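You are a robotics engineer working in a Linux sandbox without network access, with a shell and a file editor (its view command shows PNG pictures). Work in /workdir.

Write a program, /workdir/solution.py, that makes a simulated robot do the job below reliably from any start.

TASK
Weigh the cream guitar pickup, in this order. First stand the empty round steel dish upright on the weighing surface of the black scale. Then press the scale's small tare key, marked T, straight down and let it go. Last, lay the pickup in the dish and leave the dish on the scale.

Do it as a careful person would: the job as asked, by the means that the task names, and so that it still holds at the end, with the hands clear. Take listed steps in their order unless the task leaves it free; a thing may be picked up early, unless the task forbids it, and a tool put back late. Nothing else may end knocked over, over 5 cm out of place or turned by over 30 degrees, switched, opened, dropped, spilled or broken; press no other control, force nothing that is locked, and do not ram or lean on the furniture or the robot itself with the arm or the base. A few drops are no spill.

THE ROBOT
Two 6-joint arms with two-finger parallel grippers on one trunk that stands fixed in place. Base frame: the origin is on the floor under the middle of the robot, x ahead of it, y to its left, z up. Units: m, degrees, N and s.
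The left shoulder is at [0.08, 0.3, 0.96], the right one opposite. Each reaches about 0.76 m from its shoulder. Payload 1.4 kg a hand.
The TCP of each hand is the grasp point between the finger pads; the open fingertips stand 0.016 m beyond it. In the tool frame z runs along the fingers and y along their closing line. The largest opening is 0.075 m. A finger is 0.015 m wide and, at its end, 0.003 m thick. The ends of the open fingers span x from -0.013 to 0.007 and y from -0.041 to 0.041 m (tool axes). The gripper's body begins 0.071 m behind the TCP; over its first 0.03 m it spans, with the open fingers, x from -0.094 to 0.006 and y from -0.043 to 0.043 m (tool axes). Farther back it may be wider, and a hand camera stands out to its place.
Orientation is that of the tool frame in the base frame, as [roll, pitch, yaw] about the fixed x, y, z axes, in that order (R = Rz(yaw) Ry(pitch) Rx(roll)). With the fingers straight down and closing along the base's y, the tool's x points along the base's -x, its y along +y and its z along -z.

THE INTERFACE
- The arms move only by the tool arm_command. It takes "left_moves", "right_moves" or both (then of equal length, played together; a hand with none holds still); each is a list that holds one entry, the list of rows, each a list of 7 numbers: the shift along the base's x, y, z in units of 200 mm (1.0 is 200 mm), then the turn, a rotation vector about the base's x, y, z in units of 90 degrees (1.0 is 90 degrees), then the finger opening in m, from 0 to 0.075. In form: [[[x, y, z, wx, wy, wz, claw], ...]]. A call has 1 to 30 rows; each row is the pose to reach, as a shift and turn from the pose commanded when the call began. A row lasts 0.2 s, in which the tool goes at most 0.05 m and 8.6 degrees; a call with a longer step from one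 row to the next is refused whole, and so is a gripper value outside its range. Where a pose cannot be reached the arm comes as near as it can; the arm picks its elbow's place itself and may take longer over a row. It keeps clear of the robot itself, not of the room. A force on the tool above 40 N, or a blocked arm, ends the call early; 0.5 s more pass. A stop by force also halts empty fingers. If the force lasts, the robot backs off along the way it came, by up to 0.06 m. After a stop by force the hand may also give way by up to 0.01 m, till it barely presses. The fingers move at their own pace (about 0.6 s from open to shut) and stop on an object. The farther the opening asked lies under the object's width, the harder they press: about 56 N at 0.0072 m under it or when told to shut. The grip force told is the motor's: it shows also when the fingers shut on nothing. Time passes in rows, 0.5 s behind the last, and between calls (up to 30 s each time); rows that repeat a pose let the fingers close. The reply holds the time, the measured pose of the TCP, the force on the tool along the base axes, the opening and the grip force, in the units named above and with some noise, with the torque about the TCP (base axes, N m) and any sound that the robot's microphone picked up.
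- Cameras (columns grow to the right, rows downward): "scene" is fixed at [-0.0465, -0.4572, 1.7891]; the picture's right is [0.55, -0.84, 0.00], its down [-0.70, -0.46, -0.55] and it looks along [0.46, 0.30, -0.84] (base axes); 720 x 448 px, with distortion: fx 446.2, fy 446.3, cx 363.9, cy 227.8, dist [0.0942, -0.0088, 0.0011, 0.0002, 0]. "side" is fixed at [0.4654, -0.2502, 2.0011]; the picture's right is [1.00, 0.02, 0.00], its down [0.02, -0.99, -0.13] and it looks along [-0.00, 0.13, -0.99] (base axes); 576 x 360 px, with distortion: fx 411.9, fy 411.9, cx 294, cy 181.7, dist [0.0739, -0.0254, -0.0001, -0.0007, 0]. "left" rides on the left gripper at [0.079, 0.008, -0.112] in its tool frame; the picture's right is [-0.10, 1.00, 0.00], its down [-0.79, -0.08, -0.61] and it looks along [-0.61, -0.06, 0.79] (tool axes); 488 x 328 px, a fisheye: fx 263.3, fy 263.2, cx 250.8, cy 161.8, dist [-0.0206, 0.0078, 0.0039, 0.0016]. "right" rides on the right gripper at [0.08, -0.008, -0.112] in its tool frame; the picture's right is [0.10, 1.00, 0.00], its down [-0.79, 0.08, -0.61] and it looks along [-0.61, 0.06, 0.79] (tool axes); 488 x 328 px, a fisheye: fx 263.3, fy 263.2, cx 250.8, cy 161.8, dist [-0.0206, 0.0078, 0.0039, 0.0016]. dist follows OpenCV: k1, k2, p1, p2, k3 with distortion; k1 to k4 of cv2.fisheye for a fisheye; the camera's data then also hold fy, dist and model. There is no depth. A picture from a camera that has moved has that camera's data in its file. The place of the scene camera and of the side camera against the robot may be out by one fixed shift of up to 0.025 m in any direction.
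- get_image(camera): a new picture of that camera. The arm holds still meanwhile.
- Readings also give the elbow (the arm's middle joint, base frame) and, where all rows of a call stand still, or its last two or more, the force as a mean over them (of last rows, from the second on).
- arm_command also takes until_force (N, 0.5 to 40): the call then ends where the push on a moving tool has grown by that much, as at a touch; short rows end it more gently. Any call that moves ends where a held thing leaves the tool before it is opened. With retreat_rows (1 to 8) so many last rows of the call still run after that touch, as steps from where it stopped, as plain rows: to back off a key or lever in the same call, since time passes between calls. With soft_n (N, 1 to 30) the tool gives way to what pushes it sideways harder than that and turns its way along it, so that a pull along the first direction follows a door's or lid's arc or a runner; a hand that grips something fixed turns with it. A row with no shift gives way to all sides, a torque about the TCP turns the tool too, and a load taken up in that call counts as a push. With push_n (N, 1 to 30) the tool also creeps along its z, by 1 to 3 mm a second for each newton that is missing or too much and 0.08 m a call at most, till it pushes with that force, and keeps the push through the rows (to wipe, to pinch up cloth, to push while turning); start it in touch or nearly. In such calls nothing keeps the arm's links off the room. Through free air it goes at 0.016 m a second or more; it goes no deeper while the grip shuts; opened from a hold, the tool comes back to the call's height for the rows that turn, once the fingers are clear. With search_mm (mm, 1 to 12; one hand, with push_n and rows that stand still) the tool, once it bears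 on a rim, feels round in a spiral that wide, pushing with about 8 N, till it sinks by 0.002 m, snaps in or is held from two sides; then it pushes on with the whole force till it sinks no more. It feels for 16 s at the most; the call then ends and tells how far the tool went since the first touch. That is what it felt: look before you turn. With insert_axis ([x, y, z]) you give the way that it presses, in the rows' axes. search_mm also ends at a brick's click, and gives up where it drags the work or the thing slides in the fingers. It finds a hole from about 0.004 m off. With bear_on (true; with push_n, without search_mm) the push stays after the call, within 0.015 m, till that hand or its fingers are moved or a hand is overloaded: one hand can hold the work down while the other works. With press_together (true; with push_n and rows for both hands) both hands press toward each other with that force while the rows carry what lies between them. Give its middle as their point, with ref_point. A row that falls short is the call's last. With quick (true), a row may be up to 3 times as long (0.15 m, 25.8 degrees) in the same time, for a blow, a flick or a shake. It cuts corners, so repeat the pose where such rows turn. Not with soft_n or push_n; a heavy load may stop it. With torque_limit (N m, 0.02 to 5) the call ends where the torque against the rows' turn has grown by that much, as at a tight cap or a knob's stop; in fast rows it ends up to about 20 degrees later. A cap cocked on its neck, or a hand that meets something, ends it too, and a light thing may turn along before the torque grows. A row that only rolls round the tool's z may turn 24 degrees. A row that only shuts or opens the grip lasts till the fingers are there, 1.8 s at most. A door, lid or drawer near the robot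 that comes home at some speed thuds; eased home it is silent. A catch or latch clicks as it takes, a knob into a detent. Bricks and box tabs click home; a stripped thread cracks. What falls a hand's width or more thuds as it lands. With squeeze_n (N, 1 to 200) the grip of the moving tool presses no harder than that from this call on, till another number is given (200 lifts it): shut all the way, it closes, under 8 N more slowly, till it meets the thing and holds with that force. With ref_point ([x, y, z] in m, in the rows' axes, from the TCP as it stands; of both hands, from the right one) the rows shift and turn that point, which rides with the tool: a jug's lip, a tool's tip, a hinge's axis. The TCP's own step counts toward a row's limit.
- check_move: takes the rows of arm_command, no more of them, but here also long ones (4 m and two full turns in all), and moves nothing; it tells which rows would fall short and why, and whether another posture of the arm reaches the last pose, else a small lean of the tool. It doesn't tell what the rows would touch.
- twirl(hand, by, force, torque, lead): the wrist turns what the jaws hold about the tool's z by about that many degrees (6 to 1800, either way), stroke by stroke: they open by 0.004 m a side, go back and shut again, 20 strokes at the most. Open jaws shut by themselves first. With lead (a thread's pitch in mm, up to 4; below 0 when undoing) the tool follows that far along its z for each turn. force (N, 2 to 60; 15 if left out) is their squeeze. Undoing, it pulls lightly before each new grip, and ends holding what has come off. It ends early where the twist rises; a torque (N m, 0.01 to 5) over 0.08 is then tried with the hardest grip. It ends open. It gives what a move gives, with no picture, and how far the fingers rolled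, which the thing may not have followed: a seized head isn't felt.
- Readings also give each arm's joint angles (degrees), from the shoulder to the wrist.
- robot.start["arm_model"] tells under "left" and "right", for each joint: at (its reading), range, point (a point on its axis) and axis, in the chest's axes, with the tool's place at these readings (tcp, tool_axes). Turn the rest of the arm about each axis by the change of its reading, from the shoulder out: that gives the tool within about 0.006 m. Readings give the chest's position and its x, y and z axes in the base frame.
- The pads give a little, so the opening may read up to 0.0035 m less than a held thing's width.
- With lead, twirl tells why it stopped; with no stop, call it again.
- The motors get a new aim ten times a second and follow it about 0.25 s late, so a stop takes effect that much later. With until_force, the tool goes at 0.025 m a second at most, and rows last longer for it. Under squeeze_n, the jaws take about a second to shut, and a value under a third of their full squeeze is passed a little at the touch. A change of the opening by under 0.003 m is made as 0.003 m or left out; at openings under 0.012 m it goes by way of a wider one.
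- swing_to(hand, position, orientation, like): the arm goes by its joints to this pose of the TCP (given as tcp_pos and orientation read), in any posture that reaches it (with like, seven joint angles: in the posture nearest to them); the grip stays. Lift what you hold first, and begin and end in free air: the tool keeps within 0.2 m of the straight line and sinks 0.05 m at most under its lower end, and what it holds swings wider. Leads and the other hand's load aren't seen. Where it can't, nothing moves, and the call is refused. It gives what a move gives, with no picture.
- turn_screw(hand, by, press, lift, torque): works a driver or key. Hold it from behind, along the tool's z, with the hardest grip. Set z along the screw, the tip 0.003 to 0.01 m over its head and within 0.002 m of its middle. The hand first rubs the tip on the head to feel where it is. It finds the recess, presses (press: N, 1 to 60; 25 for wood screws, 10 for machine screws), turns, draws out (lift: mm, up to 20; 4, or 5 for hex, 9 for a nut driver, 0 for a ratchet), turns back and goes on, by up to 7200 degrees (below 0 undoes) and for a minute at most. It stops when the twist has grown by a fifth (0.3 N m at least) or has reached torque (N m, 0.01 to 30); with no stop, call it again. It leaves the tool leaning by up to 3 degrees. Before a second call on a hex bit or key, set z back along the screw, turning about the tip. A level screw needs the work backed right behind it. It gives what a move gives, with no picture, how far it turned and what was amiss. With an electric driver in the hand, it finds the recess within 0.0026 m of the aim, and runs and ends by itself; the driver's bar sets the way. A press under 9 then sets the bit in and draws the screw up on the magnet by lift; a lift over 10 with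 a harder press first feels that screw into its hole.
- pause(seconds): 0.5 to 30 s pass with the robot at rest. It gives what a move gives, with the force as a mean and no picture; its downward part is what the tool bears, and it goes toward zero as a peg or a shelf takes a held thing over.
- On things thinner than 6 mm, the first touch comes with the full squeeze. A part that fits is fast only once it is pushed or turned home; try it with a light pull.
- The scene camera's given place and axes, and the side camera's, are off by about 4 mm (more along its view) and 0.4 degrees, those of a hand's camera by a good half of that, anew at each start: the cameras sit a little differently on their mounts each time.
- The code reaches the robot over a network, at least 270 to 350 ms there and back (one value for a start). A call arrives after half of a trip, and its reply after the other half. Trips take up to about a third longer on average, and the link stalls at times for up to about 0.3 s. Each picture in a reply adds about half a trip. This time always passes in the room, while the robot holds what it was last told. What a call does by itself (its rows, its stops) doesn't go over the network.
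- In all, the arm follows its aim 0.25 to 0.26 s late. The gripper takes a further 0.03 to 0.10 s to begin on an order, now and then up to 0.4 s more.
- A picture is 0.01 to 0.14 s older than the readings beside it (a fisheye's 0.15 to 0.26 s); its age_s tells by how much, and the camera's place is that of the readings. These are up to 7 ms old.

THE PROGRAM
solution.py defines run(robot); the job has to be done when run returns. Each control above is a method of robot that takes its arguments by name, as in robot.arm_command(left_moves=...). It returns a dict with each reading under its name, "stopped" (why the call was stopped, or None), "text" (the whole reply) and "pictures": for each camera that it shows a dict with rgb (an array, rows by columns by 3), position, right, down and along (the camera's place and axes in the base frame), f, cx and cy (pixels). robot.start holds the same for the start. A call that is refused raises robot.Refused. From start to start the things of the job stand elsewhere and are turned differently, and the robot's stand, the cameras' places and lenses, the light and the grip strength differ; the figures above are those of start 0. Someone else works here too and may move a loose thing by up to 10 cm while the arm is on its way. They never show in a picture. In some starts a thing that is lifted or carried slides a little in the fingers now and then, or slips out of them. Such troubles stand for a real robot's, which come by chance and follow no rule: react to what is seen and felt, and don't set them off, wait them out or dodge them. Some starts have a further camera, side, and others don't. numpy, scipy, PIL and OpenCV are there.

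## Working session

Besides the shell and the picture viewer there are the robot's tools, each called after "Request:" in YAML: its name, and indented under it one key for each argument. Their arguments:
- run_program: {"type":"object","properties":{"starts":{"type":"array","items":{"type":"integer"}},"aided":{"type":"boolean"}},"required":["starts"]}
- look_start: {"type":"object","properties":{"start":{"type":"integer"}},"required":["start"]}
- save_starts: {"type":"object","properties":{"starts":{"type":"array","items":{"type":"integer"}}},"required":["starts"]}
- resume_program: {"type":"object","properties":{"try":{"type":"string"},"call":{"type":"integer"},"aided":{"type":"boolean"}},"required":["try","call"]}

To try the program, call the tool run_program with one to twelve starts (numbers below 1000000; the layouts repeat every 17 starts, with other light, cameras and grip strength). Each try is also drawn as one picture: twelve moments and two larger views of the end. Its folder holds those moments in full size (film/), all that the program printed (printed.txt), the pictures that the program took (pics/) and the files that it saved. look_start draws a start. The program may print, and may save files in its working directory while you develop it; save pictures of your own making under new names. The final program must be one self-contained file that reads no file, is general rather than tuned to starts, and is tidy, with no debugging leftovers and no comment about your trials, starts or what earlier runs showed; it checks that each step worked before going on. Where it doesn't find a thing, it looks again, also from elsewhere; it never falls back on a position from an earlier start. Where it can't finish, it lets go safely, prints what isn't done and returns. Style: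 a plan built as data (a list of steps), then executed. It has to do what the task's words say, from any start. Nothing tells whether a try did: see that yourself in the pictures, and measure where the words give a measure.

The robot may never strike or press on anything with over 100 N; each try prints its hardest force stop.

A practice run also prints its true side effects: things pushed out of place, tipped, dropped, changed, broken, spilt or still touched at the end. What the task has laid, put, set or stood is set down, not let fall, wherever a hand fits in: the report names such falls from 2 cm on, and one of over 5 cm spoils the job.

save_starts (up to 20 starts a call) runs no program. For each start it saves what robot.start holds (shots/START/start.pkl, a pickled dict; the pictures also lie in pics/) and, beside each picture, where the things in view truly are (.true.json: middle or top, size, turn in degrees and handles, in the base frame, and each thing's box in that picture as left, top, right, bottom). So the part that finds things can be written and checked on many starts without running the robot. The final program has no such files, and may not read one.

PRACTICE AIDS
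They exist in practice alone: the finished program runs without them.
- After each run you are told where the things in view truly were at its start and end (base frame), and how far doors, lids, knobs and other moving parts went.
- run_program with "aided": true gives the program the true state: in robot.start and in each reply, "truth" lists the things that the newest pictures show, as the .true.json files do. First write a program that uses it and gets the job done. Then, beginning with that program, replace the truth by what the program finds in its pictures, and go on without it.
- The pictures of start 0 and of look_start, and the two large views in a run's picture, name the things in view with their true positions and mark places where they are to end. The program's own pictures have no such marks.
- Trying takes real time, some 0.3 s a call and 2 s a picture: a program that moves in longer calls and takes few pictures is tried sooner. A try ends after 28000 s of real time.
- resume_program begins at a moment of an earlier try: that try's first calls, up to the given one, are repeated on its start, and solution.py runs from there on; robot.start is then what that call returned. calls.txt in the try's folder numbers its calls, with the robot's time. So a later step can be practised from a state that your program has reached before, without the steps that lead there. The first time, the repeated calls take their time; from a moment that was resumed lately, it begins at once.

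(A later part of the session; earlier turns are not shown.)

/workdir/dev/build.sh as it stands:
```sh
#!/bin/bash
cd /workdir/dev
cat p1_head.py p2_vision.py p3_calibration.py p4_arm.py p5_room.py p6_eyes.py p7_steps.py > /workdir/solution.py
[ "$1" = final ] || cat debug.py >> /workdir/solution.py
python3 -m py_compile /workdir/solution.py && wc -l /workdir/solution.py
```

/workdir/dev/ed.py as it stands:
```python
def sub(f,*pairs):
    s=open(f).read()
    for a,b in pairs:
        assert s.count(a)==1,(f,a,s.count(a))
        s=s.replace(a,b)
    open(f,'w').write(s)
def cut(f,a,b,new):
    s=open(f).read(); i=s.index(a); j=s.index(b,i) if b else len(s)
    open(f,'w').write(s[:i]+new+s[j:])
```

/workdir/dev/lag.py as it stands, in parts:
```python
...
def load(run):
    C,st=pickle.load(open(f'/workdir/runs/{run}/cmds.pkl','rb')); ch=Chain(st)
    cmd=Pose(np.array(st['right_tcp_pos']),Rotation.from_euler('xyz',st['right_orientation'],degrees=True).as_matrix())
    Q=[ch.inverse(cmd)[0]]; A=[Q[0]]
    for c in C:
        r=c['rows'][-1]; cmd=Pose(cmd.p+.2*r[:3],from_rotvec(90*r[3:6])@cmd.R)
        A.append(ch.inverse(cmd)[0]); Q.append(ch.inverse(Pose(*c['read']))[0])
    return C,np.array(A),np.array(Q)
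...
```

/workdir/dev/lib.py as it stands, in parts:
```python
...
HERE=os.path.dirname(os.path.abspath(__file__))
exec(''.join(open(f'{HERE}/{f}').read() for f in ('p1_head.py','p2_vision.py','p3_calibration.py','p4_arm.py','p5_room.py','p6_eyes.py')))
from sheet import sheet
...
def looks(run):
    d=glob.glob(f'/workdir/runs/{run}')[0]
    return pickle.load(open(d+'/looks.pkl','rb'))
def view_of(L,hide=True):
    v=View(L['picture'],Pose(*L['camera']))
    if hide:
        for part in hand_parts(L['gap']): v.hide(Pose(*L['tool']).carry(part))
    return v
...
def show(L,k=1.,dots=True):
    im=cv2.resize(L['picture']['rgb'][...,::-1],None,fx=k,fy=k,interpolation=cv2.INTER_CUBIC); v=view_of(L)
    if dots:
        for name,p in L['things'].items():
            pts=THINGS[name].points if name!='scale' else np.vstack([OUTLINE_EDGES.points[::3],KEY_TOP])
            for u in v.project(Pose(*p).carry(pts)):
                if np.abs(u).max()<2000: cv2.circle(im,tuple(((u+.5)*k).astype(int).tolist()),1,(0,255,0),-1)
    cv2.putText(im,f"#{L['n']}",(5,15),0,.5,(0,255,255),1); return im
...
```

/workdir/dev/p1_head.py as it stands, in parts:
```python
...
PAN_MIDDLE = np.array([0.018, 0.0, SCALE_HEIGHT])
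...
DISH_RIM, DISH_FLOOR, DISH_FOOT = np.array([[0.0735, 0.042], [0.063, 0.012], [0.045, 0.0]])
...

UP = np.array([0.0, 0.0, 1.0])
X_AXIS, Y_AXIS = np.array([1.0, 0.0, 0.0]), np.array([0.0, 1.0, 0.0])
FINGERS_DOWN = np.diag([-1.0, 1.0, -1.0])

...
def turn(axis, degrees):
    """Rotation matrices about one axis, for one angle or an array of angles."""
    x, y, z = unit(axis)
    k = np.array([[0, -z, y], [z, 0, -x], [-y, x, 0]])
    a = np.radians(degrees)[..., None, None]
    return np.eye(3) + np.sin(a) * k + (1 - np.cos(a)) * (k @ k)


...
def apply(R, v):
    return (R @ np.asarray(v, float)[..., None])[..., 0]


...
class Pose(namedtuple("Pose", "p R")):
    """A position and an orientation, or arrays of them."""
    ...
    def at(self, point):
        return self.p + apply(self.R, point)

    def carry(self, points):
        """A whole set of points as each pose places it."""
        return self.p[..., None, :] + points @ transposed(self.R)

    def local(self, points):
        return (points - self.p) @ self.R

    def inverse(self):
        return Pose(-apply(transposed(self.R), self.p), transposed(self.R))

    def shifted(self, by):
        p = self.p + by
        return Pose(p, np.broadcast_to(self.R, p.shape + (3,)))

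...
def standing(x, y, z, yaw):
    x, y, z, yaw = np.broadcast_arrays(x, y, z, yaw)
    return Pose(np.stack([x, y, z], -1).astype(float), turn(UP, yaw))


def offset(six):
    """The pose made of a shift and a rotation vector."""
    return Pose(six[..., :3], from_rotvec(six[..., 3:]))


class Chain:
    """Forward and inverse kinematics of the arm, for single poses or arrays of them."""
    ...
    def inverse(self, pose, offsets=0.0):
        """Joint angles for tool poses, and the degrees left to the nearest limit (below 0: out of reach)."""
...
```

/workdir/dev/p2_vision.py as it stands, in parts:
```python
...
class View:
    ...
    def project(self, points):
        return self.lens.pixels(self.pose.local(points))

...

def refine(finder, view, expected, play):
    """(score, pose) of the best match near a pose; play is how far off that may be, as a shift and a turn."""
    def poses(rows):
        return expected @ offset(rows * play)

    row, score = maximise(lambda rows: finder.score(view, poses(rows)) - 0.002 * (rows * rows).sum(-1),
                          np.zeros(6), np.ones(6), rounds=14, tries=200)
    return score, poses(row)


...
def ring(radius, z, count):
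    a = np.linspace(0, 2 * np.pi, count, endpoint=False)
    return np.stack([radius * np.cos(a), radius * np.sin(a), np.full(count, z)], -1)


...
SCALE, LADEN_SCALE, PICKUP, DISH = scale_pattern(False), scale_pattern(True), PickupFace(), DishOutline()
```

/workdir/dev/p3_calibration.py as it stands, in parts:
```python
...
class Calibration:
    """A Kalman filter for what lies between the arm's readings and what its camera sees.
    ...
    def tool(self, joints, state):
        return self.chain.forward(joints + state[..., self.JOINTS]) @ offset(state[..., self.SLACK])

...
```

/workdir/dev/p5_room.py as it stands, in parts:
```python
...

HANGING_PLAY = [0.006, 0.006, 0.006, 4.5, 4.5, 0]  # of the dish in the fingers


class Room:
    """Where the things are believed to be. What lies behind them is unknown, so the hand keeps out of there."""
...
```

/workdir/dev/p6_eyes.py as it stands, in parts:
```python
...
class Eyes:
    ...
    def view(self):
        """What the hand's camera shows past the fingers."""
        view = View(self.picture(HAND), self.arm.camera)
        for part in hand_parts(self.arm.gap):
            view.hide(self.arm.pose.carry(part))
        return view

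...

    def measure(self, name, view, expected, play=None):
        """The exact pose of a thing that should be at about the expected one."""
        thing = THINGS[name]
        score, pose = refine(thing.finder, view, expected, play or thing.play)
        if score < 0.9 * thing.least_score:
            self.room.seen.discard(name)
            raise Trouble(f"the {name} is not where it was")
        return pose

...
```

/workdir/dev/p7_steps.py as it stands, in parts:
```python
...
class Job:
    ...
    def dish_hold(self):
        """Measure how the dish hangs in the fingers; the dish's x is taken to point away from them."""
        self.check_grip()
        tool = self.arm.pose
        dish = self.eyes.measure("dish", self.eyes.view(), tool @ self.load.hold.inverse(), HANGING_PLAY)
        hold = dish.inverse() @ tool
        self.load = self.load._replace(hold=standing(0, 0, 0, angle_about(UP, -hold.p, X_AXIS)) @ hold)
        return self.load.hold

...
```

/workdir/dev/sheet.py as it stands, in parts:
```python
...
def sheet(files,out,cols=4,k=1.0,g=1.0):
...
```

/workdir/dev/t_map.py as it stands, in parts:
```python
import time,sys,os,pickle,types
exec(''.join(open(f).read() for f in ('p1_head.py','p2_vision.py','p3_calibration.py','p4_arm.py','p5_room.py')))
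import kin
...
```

```bash
cd /workdir; for s in 103 107 113 118; do echo "--- $s"; awk '/== move_dish/{f=1} /== press_key/{f=0} f' runs/015_start$s/dbg.txt | grep -E "SPOT|MEASURE|TROUBLE|set_down" | cut -c1-190; done; awk '/== set_down/{f=1} /== press_key/{exit} f' runs/015_start107/dbg.txt | cut -c1-190
```

```text
--- 103
SPOT dish [ 631.  -359.7  902.1] 0.0 score 0.57 ERR [-5.3 -2.8  0. ] yaw 13.0 true tilt 0
MEASURE #15 dish score 0.59 [ 629.9 -357.8  902.5] tilt 0.5 vs expected [-1.2  1.9  0.4] [-0.5  0.2  0. ] ERR [-6.3 -0.8  0.4] yaw 13.0 true tilt 0
MEASURE #24 dish score 0.58 [ 625.2 -344.6  936.1] tilt 5.1 vs expected [-0.2 -0.9 -5.6] [-1.   4.9 -0.1] ERR [-3.2 -1.  -1.1] yaw 11.6 true tilt 6
MEASURE #28 dish score 0.64 [609.9  27.1 940.3] tilt 1.2 vs expected [10.   2.9 -0.8] [-0.8 -0.3  0. ] ERR [10.2  2.7  1.1] yaw 15.0 true tilt 2
== set_down
SPOT dish [589.3  19.  920.9] 0.0 score 0.54 ERR [ 0.8 -2.6  0. ] yaw -30.5 true tilt 0
--- 107
SPOT dish [ 547.8 -400.4  898.4] 0.0 score 0.54 ERR [-1.3 -3.5  0. ] yaw 56.9 true tilt 0
MEASURE #15 dish score 0.52 [ 547.5 -398.3  899.3] tilt 0.7 vs expected [-0.3  2.2  0.9] [-0.7  0.3  0. ] ERR [-1.5 -1.   0.9] yaw 56.9 true tilt 0
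MEASURE #24 dish score 0.56 [ 544.6 -382.2  934.7] tilt 3.9 vs expected [-1.4  0.3 -8.1] [ 0.1  3.6 -0. ] ERR [-4.1  1.   0.3] yaw 55.8 true tilt 6
MEASURE #29 dish score 0.61 [617.7  17.  933.5] tilt 1.5 vs expected [17.2  2.9 -2.2] [-1.4 -0.5  0. ] ERR [14.8  1.4  2.1] yaw 44.0 true tilt 3
== set_down
SPOT dish [585.9  11.  916.4] 0.0 score 0.51 ERR [ 2.2 -4.1  0. ] yaw -4.1 true tilt 0
--- 113
SPOT dish [ 559.5 -412.2  902.7] 0.0 score 0.56 ERR [-2.2  0.4  0. ] yaw -30.0 true tilt 0
== approach TROUBLE the dish is not where it was
== take TROUBLE the dish is not where it was
== move_dish TROUBLE the dish is not where it was
SPOT dish [ 560.9 -347.6  902.7] 0.0 score 0.64 ERR [-3.8 -2.   0. ] yaw -33.0 true tilt 0
SPOT dish [ 560.3 -345.4  902.7] 0.0 score 0.54 ERR [-4.4  0.2  0. ] yaw -33.0 true tilt 0
MEASURE #21 dish score 0.54 [ 561.8 -343.1  903.6] tilt 0.1 vs expected [1.5 2.2 0.8] [-0.1 -0.1  0. ] ERR [-2.9  2.4  0.8] yaw -33.0 true tilt 0
MEASURE #28 dish score 0.57 [ 564.6 -342.   940.3] tilt 2.6 vs expected [  1.8 -14.9 -10.3] [-1.2  3.6 -0.1] ERR [  1.7 -12.   -3.5] yaw -33.3 true tilt 3
MEASURE #33 dish score 0.62 [616.1  24.4 945.5] tilt 1.2 vs expected [-1.4  7.5 -0.1] [ 0.7 -0.2  0. ] ERR [9.4 5.5 0.8] yaw -49.4 true tilt 2
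== set_down
SPOT dish [604.9   7.1 921.7] 0.0 score 0.56 ERR [ 0.7 -3.3  0. ] yaw 85.2 true tilt 0
--- 118
SPOT dish [ 565.  -356.5  902.2] 0.0 score 0.56 ERR [-7.9 -1.7  0. ] yaw -85.2 true tilt 0
MEASURE #15 dish score 0.55 [ 567.1 -353.7  900.3] tilt 0.7 vs expected [ 2.1  2.8 -1.9] [-0.5  0.4  0. ] ERR [-5.6  1.2 -1.9] yaw -85.2 true tilt 0
MEASURE #25 dish score 0.58 [ 572.6 -345.6  935.5] tilt 4.1 vs expected [ 10.3 -10.1  -7.9] [-0.2  3.4 -0. ] ERR [ 5.4 -6.7 -4.8] yaw -84.1 true tilt 5
MEASURE #30 dish score 0.66 [666.   -8.  941.8] tilt 0.4 vs expected [ 6.1  2.2 -0.7] [-0.  -0.3 -0. ] ERR [15.2  9.6  0.6] yaw 83.6 true tilt 2
== set_down
SPOT dish [642.9 -18.3 920.3] 0.0 score 0.50 ERR [-0.7 -3.3  0. ] yaw 24.7 true tilt 0
== set_down
  #30 t80 n5 g[533.3 -38.3 965.3] e[ 0.7  2.  -4. ] a0.4 F[ 6.2  4.4 -1.3] gap 4.0/57   
  #31 t84 n12 g[536.2 -39.5 957.3] e[-2.  -0.3  1.2] a0.3 F[4.3 5.1 2.3] gap 4.0/57   
  #32 t86 n8 g[536.2 -39.5 953.3] e[-1.5 -0.2  3.3] a0.3 F[1.2 1.7 4.4] gap 4.0/57   
  #33 t88 n3 g[536.2 -39.5 949.3] e[-1.5 -0.2  6.7] a0.4 F[1.  2.5 4.5] gap 4.0/57   
== let_go
  #34 t90 n2 g[534.7 -39.7 956. ] e[-0.4  0.6  0.8] a0.1 F[-1.3 -0.5 -0.4] gap 4.0/56   
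  #35 t92 n3 g[534.7 -39.7 956. ] e[-0.6  1.   0.9] a0.1 F[1.2 1.3 0.7] gap 29.0/0   
  #36 t94 n1 g[534.2 -38.7 956.9] e[-0.2  0.2 -0.2] a0.1 F[-0.9 -0.7 -0.7] gap 29.0/0   
  #37 t96 n6 g[ 515.6  -31.2 1006.9] e[-0.4  0.1 -1.8] a0.6 F[ 0.6 -0.5 -1.8] gap 29.0/0   
  #38 t101 n16 g[ 541.1  -18.5 1011.5] e[0.7 0.6 0.5] a0.3 F[-9.  -5.2 -5.1] gap 74.6/0   
LOOK #39 scale_seen False weight None q [-0.2 -0.6  1.1  2.  -0.   2.8] scale [581.7  14.1 898.4] 0.1 slack [0. 0. 0.]
SPOT dish [585.9  11.  916.4] 0.0 score 0.51 ERR [ 2.2 -4.1  0. ] yaw -4.1 true tilt 0
```

View /workdir/runs/015_start114/film.png

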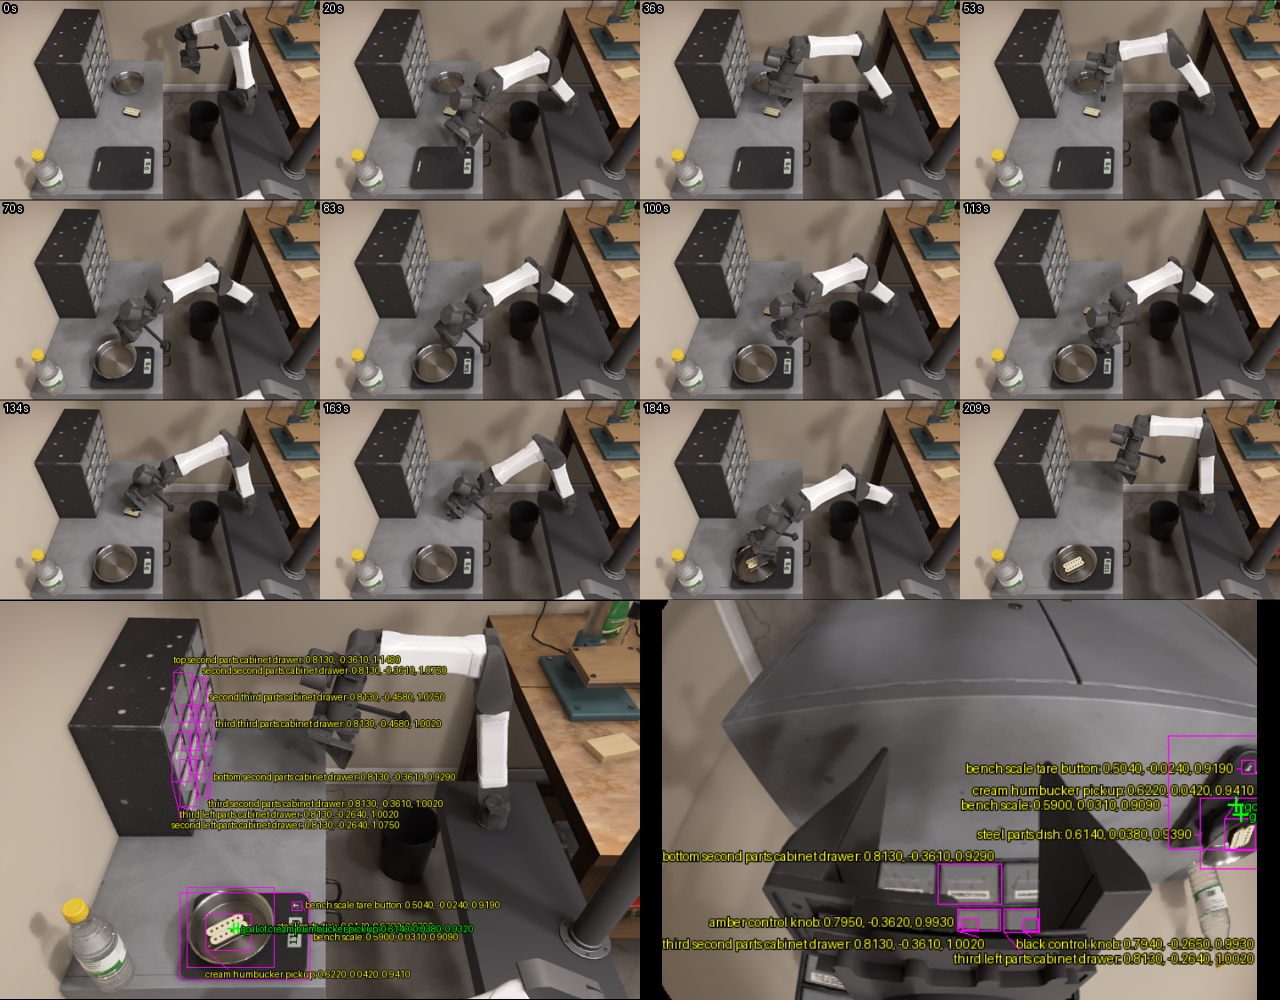

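```bash
cd /workdir/dev; cat > t_hold.py <<'EOF'
from lib import *
ims=[]
for run,n in (('015_start107',24),('015_start107',29),('015_start113',28),('015_start118',30)):
    L=[l for l in looks(run) if l['n']==n][0]; v=view_of(L); k=1.3
    im=show(L,k,False)
    t=L['truth']['steel parts dish']; print({a:b for a,b in t.items() if a not in('box',)})
    txt=[l for l in open(f'/workdir/runs/{run}/dbg.txt') if l.startswith(f'MEASURE #{n} ')][0]; print(txt)
    import re
    p=np.array([float(a) for a in re.search(r'\[(.*?)\]',txt).group(1).split()])/1e3
    s,pose=refine(DISH,v,standing(*p,0),[.001,.001,.001,3,3,0])
    for c in (DISH_RIM,DISH_FLOOR):
        for u in v.project(pose.carry(ring(*c,40))): cv2.circle(im,tuple(((u+.5)*k).astype(int).tolist()),1,(0,255,0),-1)
    ims.append(im)
sheet(ims,'/workdir/view/s.png',2)
EOF
python3 t_hold.py
```

```text
{'name': 'steel parts dish', 'centre': [0.558, -0.385, 0.957], 'size': [0.15, 0.146, 0.042], 'yaw': 124.0, 'tilt': 6, 'foot_top_z': [0.926, 0.988]}
MEASURE #24 dish score 0.56 [ 544.6 -382.2  934.7] tilt 3.9 vs expected [-1.4  0.3 -8.1] [ 0.1  3.6 -0. ] ERR [-4.1  1.   0.3] yaw 55.8 true tilt 6

{'name': 'steel parts dish', 'centre': [0.611, 0.014, 0.954], 'size': [0.15, 0.146, 0.042], 'yaw': -174.0, 'tilt': 3, 'foot_top_z': [0.929, 0.98]}
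MEASURE #29 dish score 0.61 [617.7  17.  933.5] tilt 1.5 vs expected [17.2  2.9 -2.2] [-1.4 -0.5  0. ] ERR [14.8  1.4  2.1] yaw 44.0 true tilt 3

{'name': 'steel parts dish', 'centre': [0.555, -0.331, 0.962], 'size': [0.15, 0.146, 0.042], 'yaw': 33.0, 'tilt': 3, 'foot_top_z': [0.934, 0.989]}
MEASURE #28 dish score 0.57 [ 564.6 -342.   940.3] tilt 2.6 vs expected [  1.8 -14.9 -10.3] [-1.2  3.6 -0.1] ERR [  1.7 -12.   -3.5] yaw -33.3 true tilt 3

{'name': 'steel parts dish', 'centre': [0.655, -0.027, 0.96], 'size': [0.15, 0.146, 0.042], 'yaw': -29.0, 'tilt': 2, 'foot_top_z': [0.935, 0.985]}
MEASURE #30 dish score 0.66 [666.   -8.  941.8] tilt 0.4 vs expected [ 6.1  2.2 -0.7] [-0.  -0.3 -0. ] ERR [15.2  9.6  0.6] yaw 83.6 true tilt 2
```

View /workdir/view/s.png

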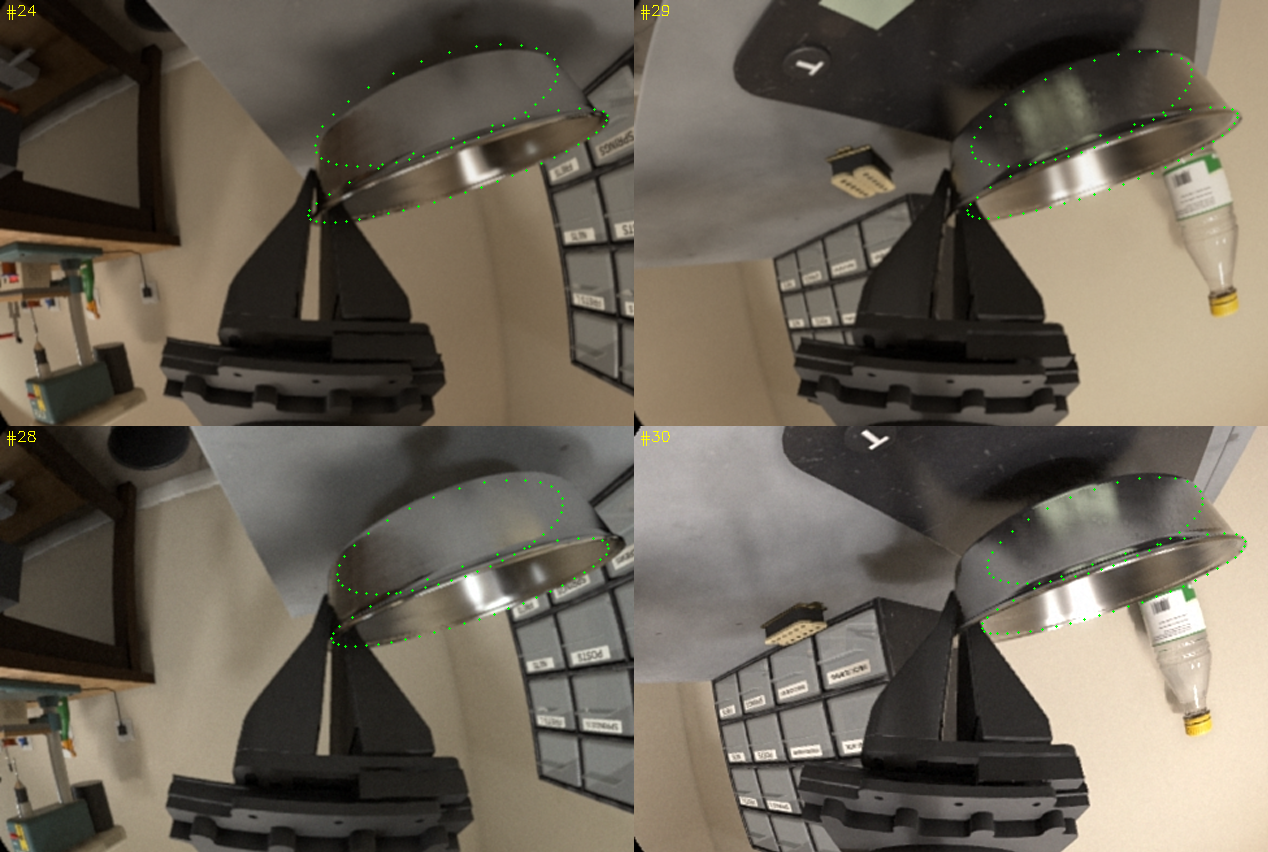

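```bash
cd /workdir/dev; cat > /tmp/e2.py <<'EOF'
import sys; sys.path.insert(0,'/workdir/dev')
from ed import *
sub('p2_vision.py',
('''def refine(finder, view, expected, play):
    """(score, pose) of the best match near a pose; play is how far off that may be, as a shift and a turn."""
    def poses(rows):
        return expected @ offset(rows * play)
''','''def refine(finder, view, expected, play, pivot=ORIGIN):
    """(score, pose) of the best match near a pose, which may be off by the play: a shift and a turn about the pivot."""
    def poses(rows):
        change = offset(rows * play)
        return expected @ change.shifted(pivot - apply(change.R, pivot))
'''))
sub('p1_head.py',('''UP = np.array([0.0, 0.0, 1.0])
X_AXIS, Y_AXIS = np.array([1.0, 0.0, 0.0]), np.array([0.0, 1.0, 0.0])
''','''ORIGIN = np.zeros(3)
X_AXIS, Y_AXIS, UP = np.eye(3)
'''))
EOF
python3 /tmp/e2.py; cat > t_hold2.py <<'EOF'
from lib import *
from multiprocessing import Pool
PL=[([.006,.006,.006,4.5,4.5,0],0),([.002,.002,.003,4,4,1],1),([.001,.001,.002,4,4,1],1),([.001,.001,.002,3,3,.5],1),([.0005,.0005,.001,3,3,0],1),([0,0,0,0,0,0],1)]
def one(run):
    C,start=pickle.load(open(f'/workdir/runs/{run}/cmds.pkl','rb')); ch=Chain(start); out=[]
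    for L in looks(run):
        if not .001<L['gap']<.008: continue
        i=max(j for j,c in enumerate(C) if c['n']<L['n'] and c['gap']>.02)
        cal=Calibration(ch,None); grasp=cal.tool(ch.inverse(Pose(*C[i]['read']))[0],L['state'])
        hold=Pose(*L['things']['dish']).inverse()@grasp
        exp=Pose(*L['tool'])@hold.inverse(); v=view_of(L); t=L['truth']['steel parts dish']; sc=Pose(*L['things']['scale']); pan=L['truth']['bench scale pan']
        row=[]
        for play,piv in PL:
            s,p=refine(DISH,v,exp,play,hold.p*piv)
            e=sc.local(p.at(UP*.021))-PAN_MIDDLE+pan['top']-t['centre']
            row.append([*e*1e3,p.tilt-t['tilt'],s])
        out.append(row)
    return out
runs=[os.path.basename(r) for pat in sys.argv[1:] for r in sorted(glob.glob('/workdir/runs/'+pat))]
R=np.array(sum(Pool(2).map(one,runs),[])); print(R.shape)
for k,p in enumerate(PL):
    for j in (0,1): X=R[j::2,k]; print(p,j,'mean',X.mean(0),'std',X.std(0),'max',np.abs(X).max(0)[:4],'min score %.2f'%X[:,4].min())
EOF
python3 t_hold2.py '013*' '014*' '015*'
```

```text
(46, 6, 5)
([0.006, 0.006, 0.006, 4.5, 4.5, 0], 0) 0 mean [ 0.61 -0.64 -0.19 -0.67  0.59] std [4.47 5.   2.82 0.91 0.04] max [ 9.56 11.95  7.73  2.61] min score 0.48
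([0.006, 0.006, 0.006, 4.5, 4.5, 0], 0) 1 mean [-1.48  0.11  3.39 -1.14  0.61] std [3.7  3.13 1.52 0.95 0.03] max [8.28 9.78 6.26 4.34] min score 0.52
([0.002, 0.002, 0.003, 4, 4, 1], 1) 0 mean [-1.87  0.11  0.4  -0.83  0.59] std [3.65 3.   2.26 0.75 0.04] max [7.41 8.35 6.09 2.48] min score 0.53
([0.002, 0.002, 0.003, 4, 4, 1], 1) 1 mean [-2.57 -0.3   3.65 -1.11  0.6 ] std [2.56 2.41 1.5  1.01 0.03] max [8.75 8.37 7.4  4.77] min score 0.55
([0.001, 0.001, 0.002, 4, 4, 1], 1) 0 mean [-1.6   0.28  0.34 -0.78  0.58] std [3.64 3.16 2.3  0.72 0.04] max [ 7.48 10.33  6.37  2.32] min score 0.51
([0.001, 0.001, 0.002, 4, 4, 1], 1) 1 mean [-2.29 -0.34  3.47 -1.19  0.59] std [1.69 2.13 1.26 0.97 0.03] max [5.93 6.74 6.13 4.5 ] min score 0.54
([0.001, 0.001, 0.002, 3, 3, 0.5], 1) 0 mean [-1.37  0.3   0.35 -0.63  0.57] std [3.81 3.38 2.51 0.86 0.04] max [ 8.23 10.22  7.76  2.14] min score 0.49
([0.001, 0.001, 0.002, 3, 3, 0.5], 1) 1 mean [-2.52 -0.45  3.52 -1.1   0.58] std [1.64 1.71 1.44 0.92 0.04] max [5.67 3.99 6.14 4.19] min score 0.49
([0.0005, 0.0005, 0.001, 3, 3, 0], 1) 0 mean [-1.51  0.75  0.53 -0.68  0.53] std [3.65 3.31 2.19 0.91 0.05] max [7.84 6.79 6.64 2.85] min score 0.45
([0.0005, 0.0005, 0.001, 3, 3, 0], 1) 1 mean [-2.91 -0.36  3.66 -0.85  0.54] std [1.74 2.44 1.43 1.16 0.06] max [6.06 5.73 6.41 3.52] min score 0.39
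([0, 0, 0, 0, 0, 0], 1) 0 mean [-0.26  0.92  5.97 -2.81  0.1 ] std [3.7  3.53 2.57 1.57 0.09] max [8.55 7.44 9.74 5.26] min score -0.08
([0, 0, 0, 0, 0, 0], 1) 1 mean [-2.54  0.47  9.57  1.84  0.03] std [2.03 2.73 3.13 1.65 0.11] max [ 6.03  7.44 18.08  4.26] min score -0.11
```

```bash
cd /workdir/dev; cat > /tmp/e3.py <<'EOF'
import sys; sys.path.insert(0,'/workdir/dev')
from ed import *
sub('p5_room.py',('''}

HANGING_PLAY = [0.006, 0.006, 0.006, 4.5, 4.5, 0]  # of the dish in the fingers
''','''}
HANGING_PLAY = [0.001, 0.001, 0.003, 4, 4, 1]  # of the dish about the fingers that pinch it
'''))
sub('p6_eyes.py',
('''expected, play=None):''','''expected, play=None, pivot=ORIGIN):'''),
('''play or thing.play)''','''play or thing.play, pivot)'''))
sub('p7_steps.py',
('''        tool = self.arm.pose
        dish = self.eyes.measure("dish", self.eyes.view(), tool @ self.load.hold.inverse(), HANGING_PLAY)
        hold = dish.inverse() @ tool
''','''        tool, hold = self.arm.pose, self.load.hold
        hold = self.eyes.measure("dish", self.eyes.view(), tool @ hold.inverse(), HANGING_PLAY, hold.p).inverse() @ tool
'''))
EOF
python3 /tmp/e3.py; cd /workdir; for r in runs/015_*; do echo -n "$r: "; grep "^ settle" $r/dbg.txt | awk '{printf "%s ", $2}'; echo; done; for r in runs/015_*; do echo -n "$r: "; grep -E "^(SPOT|MEASURE)" $r/dbg.txt | grep -v scale | sed -E 's/^(S|M)[A-Z]+ (#[0-9]+ )?(d|p)[a-z]+.*score ([0-9.]+).*/\1\3\4/' | tr '\n' ' '; echo; done
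```

```text
runs/015_start103: 1.1 1.7 2.6 2.2 1.3 1.0 0.5 1.1 5.1 2.3 2.2 2.8 
runs/015_start105: 1.5 1.9 1.8 2.1 1.8 3.6 0.8 1.7 1.1 2.2 1.9 1.8 
runs/015_start107: 2.0 1.6 2.2 2.8 1.4 3.4 1.6 1.9 1.6 2.4 2.0 2.1 
runs/015_start109: 1.5 1.4 2.6 3.9 0.9 1.4 0.9 1.2 1.8 2.7 1.7 1.0 
runs/015_start111: 1.4 1.8 2.8 3.6 1.2 1.9 1.4 1.5 1.6 2.1 1.9 2.9 
runs/015_start112: 0.9 1.5 2.9 2.8 1.3 1.9 1.5 1.3 0.7 2.4 1.0 2.9 
runs/015_start113: 1.8 0.9 2.6 2.7 1.8 1.3 0.6 1.6 1.1 2.9 1.0 4.9 
runs/015_start114: 0.7 1.6 2.8 1.9 2.9 1.1 1.5 1.5 1.8 1.1 1.5 0.6 1.6 4.1 
runs/015_start115: 1.9 1.5 1.5 3.8 1.8 1.8 1.1 1.7 1.7 2.6 2.2 2.0 
runs/015_start116: 0.9 1.7 1.6 4.0 1.1 1.7 1.8 1.8 1.9 0.9 1.4 2.6 
runs/015_start117: 1.8 1.7 3.8 2.9 1.7 2.7 0.2 0.8 2.2 2.8 1.1 0.5 
runs/015_start118: 0.8 1.6 3.8 0.5 2.0 1.3 0.7 1.0 1.8 2.3 1.3 2.8 
runs/015_start103: Sp0.82 Sd0.57 Md0.59 Md0.58 Md0.64 Sd0.54 Sp0.72 Mp0.75 Md0.59 Sd0.49 Sp0.88 
runs/015_start105: Sp0.88 Sd0.58 Md0.63 Md0.61 Md0.59 Sd0.50 Sp0.90 Mp0.65 Md0.44 Sd0.46 Sp0.85 
runs/015_start107: Sp0.80 Sd0.54 Md0.52 Md0.56 Md0.61 Sd0.51 Sp0.83 Mp0.82 Md0.48 Sd0.42 Sp0.81 
runs/015_start109: Sp0.89 Sd0.61 Md0.63 Md0.57 Md0.62 Sd0.56 Sp0.90 Mp0.82 Md0.65 Sd0.54 Sp0.85 
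runs/015_start111: Sp0.93 Sd0.66 Md0.60 Md0.58 Md0.66 Sd0.59 Sp0.92 Mp0.84 Md0.64 Sd0.54 Sp0.88 
runs/015_start112: Sp0.95 Sd0.54 Md0.57 Md0.61 Md0.62 Sd0.60 Sp0.94 Mp0.78 Md0.60 Sd0.45 Sp0.80 
runs/015_start113: Sp0.82 Sd0.56 Sd0.64 Sd0.54 Md0.54 Md0.57 Md0.62 Sd0.56 Sp0.89 Mp0.73 Md0.54 Sd0.47 Sp0.85 
runs/015_start114: Sp0.91 Sd0.56 Md0.58 Md0.60 Md0.62 Sd0.53 Sp0.90 Mp0.83 Sp0.88 Mp0.81 Md0.52 Sd0.38 Sp0.80 
runs/015_start115: Sp0.82 Sd0.56 Md0.58 Md0.59 Md0.62 Sd0.52 Sp0.85 Mp0.74 Md0.47 Sd0.46 Sp0.82 
runs/015_start116: Sp0.85 Sd0.64 Md0.59 Md0.60 Md0.65 Sd0.55 Sp0.87 Mp0.87 Md0.64 Sd0.57 Sp0.87 
runs/015_start117: Sp0.69 Sd0.60 Md0.58 Md0.62 Md0.63 Sd0.55 Sp0.88 Mp0.80 Md0.56 Sd0.48 Sp0.81 
runs/015_start118: Sp0.75 Sd0.56 Md0.55 Md0.58 Md0.66 Sd0.50 Sp0.84 Mp0.88 Md0.62 Sd0.50 Sp0.81 
```

```bash
cd /workdir/dev; ./build.sh
```

```text
1413 /workdir/solution.py
```

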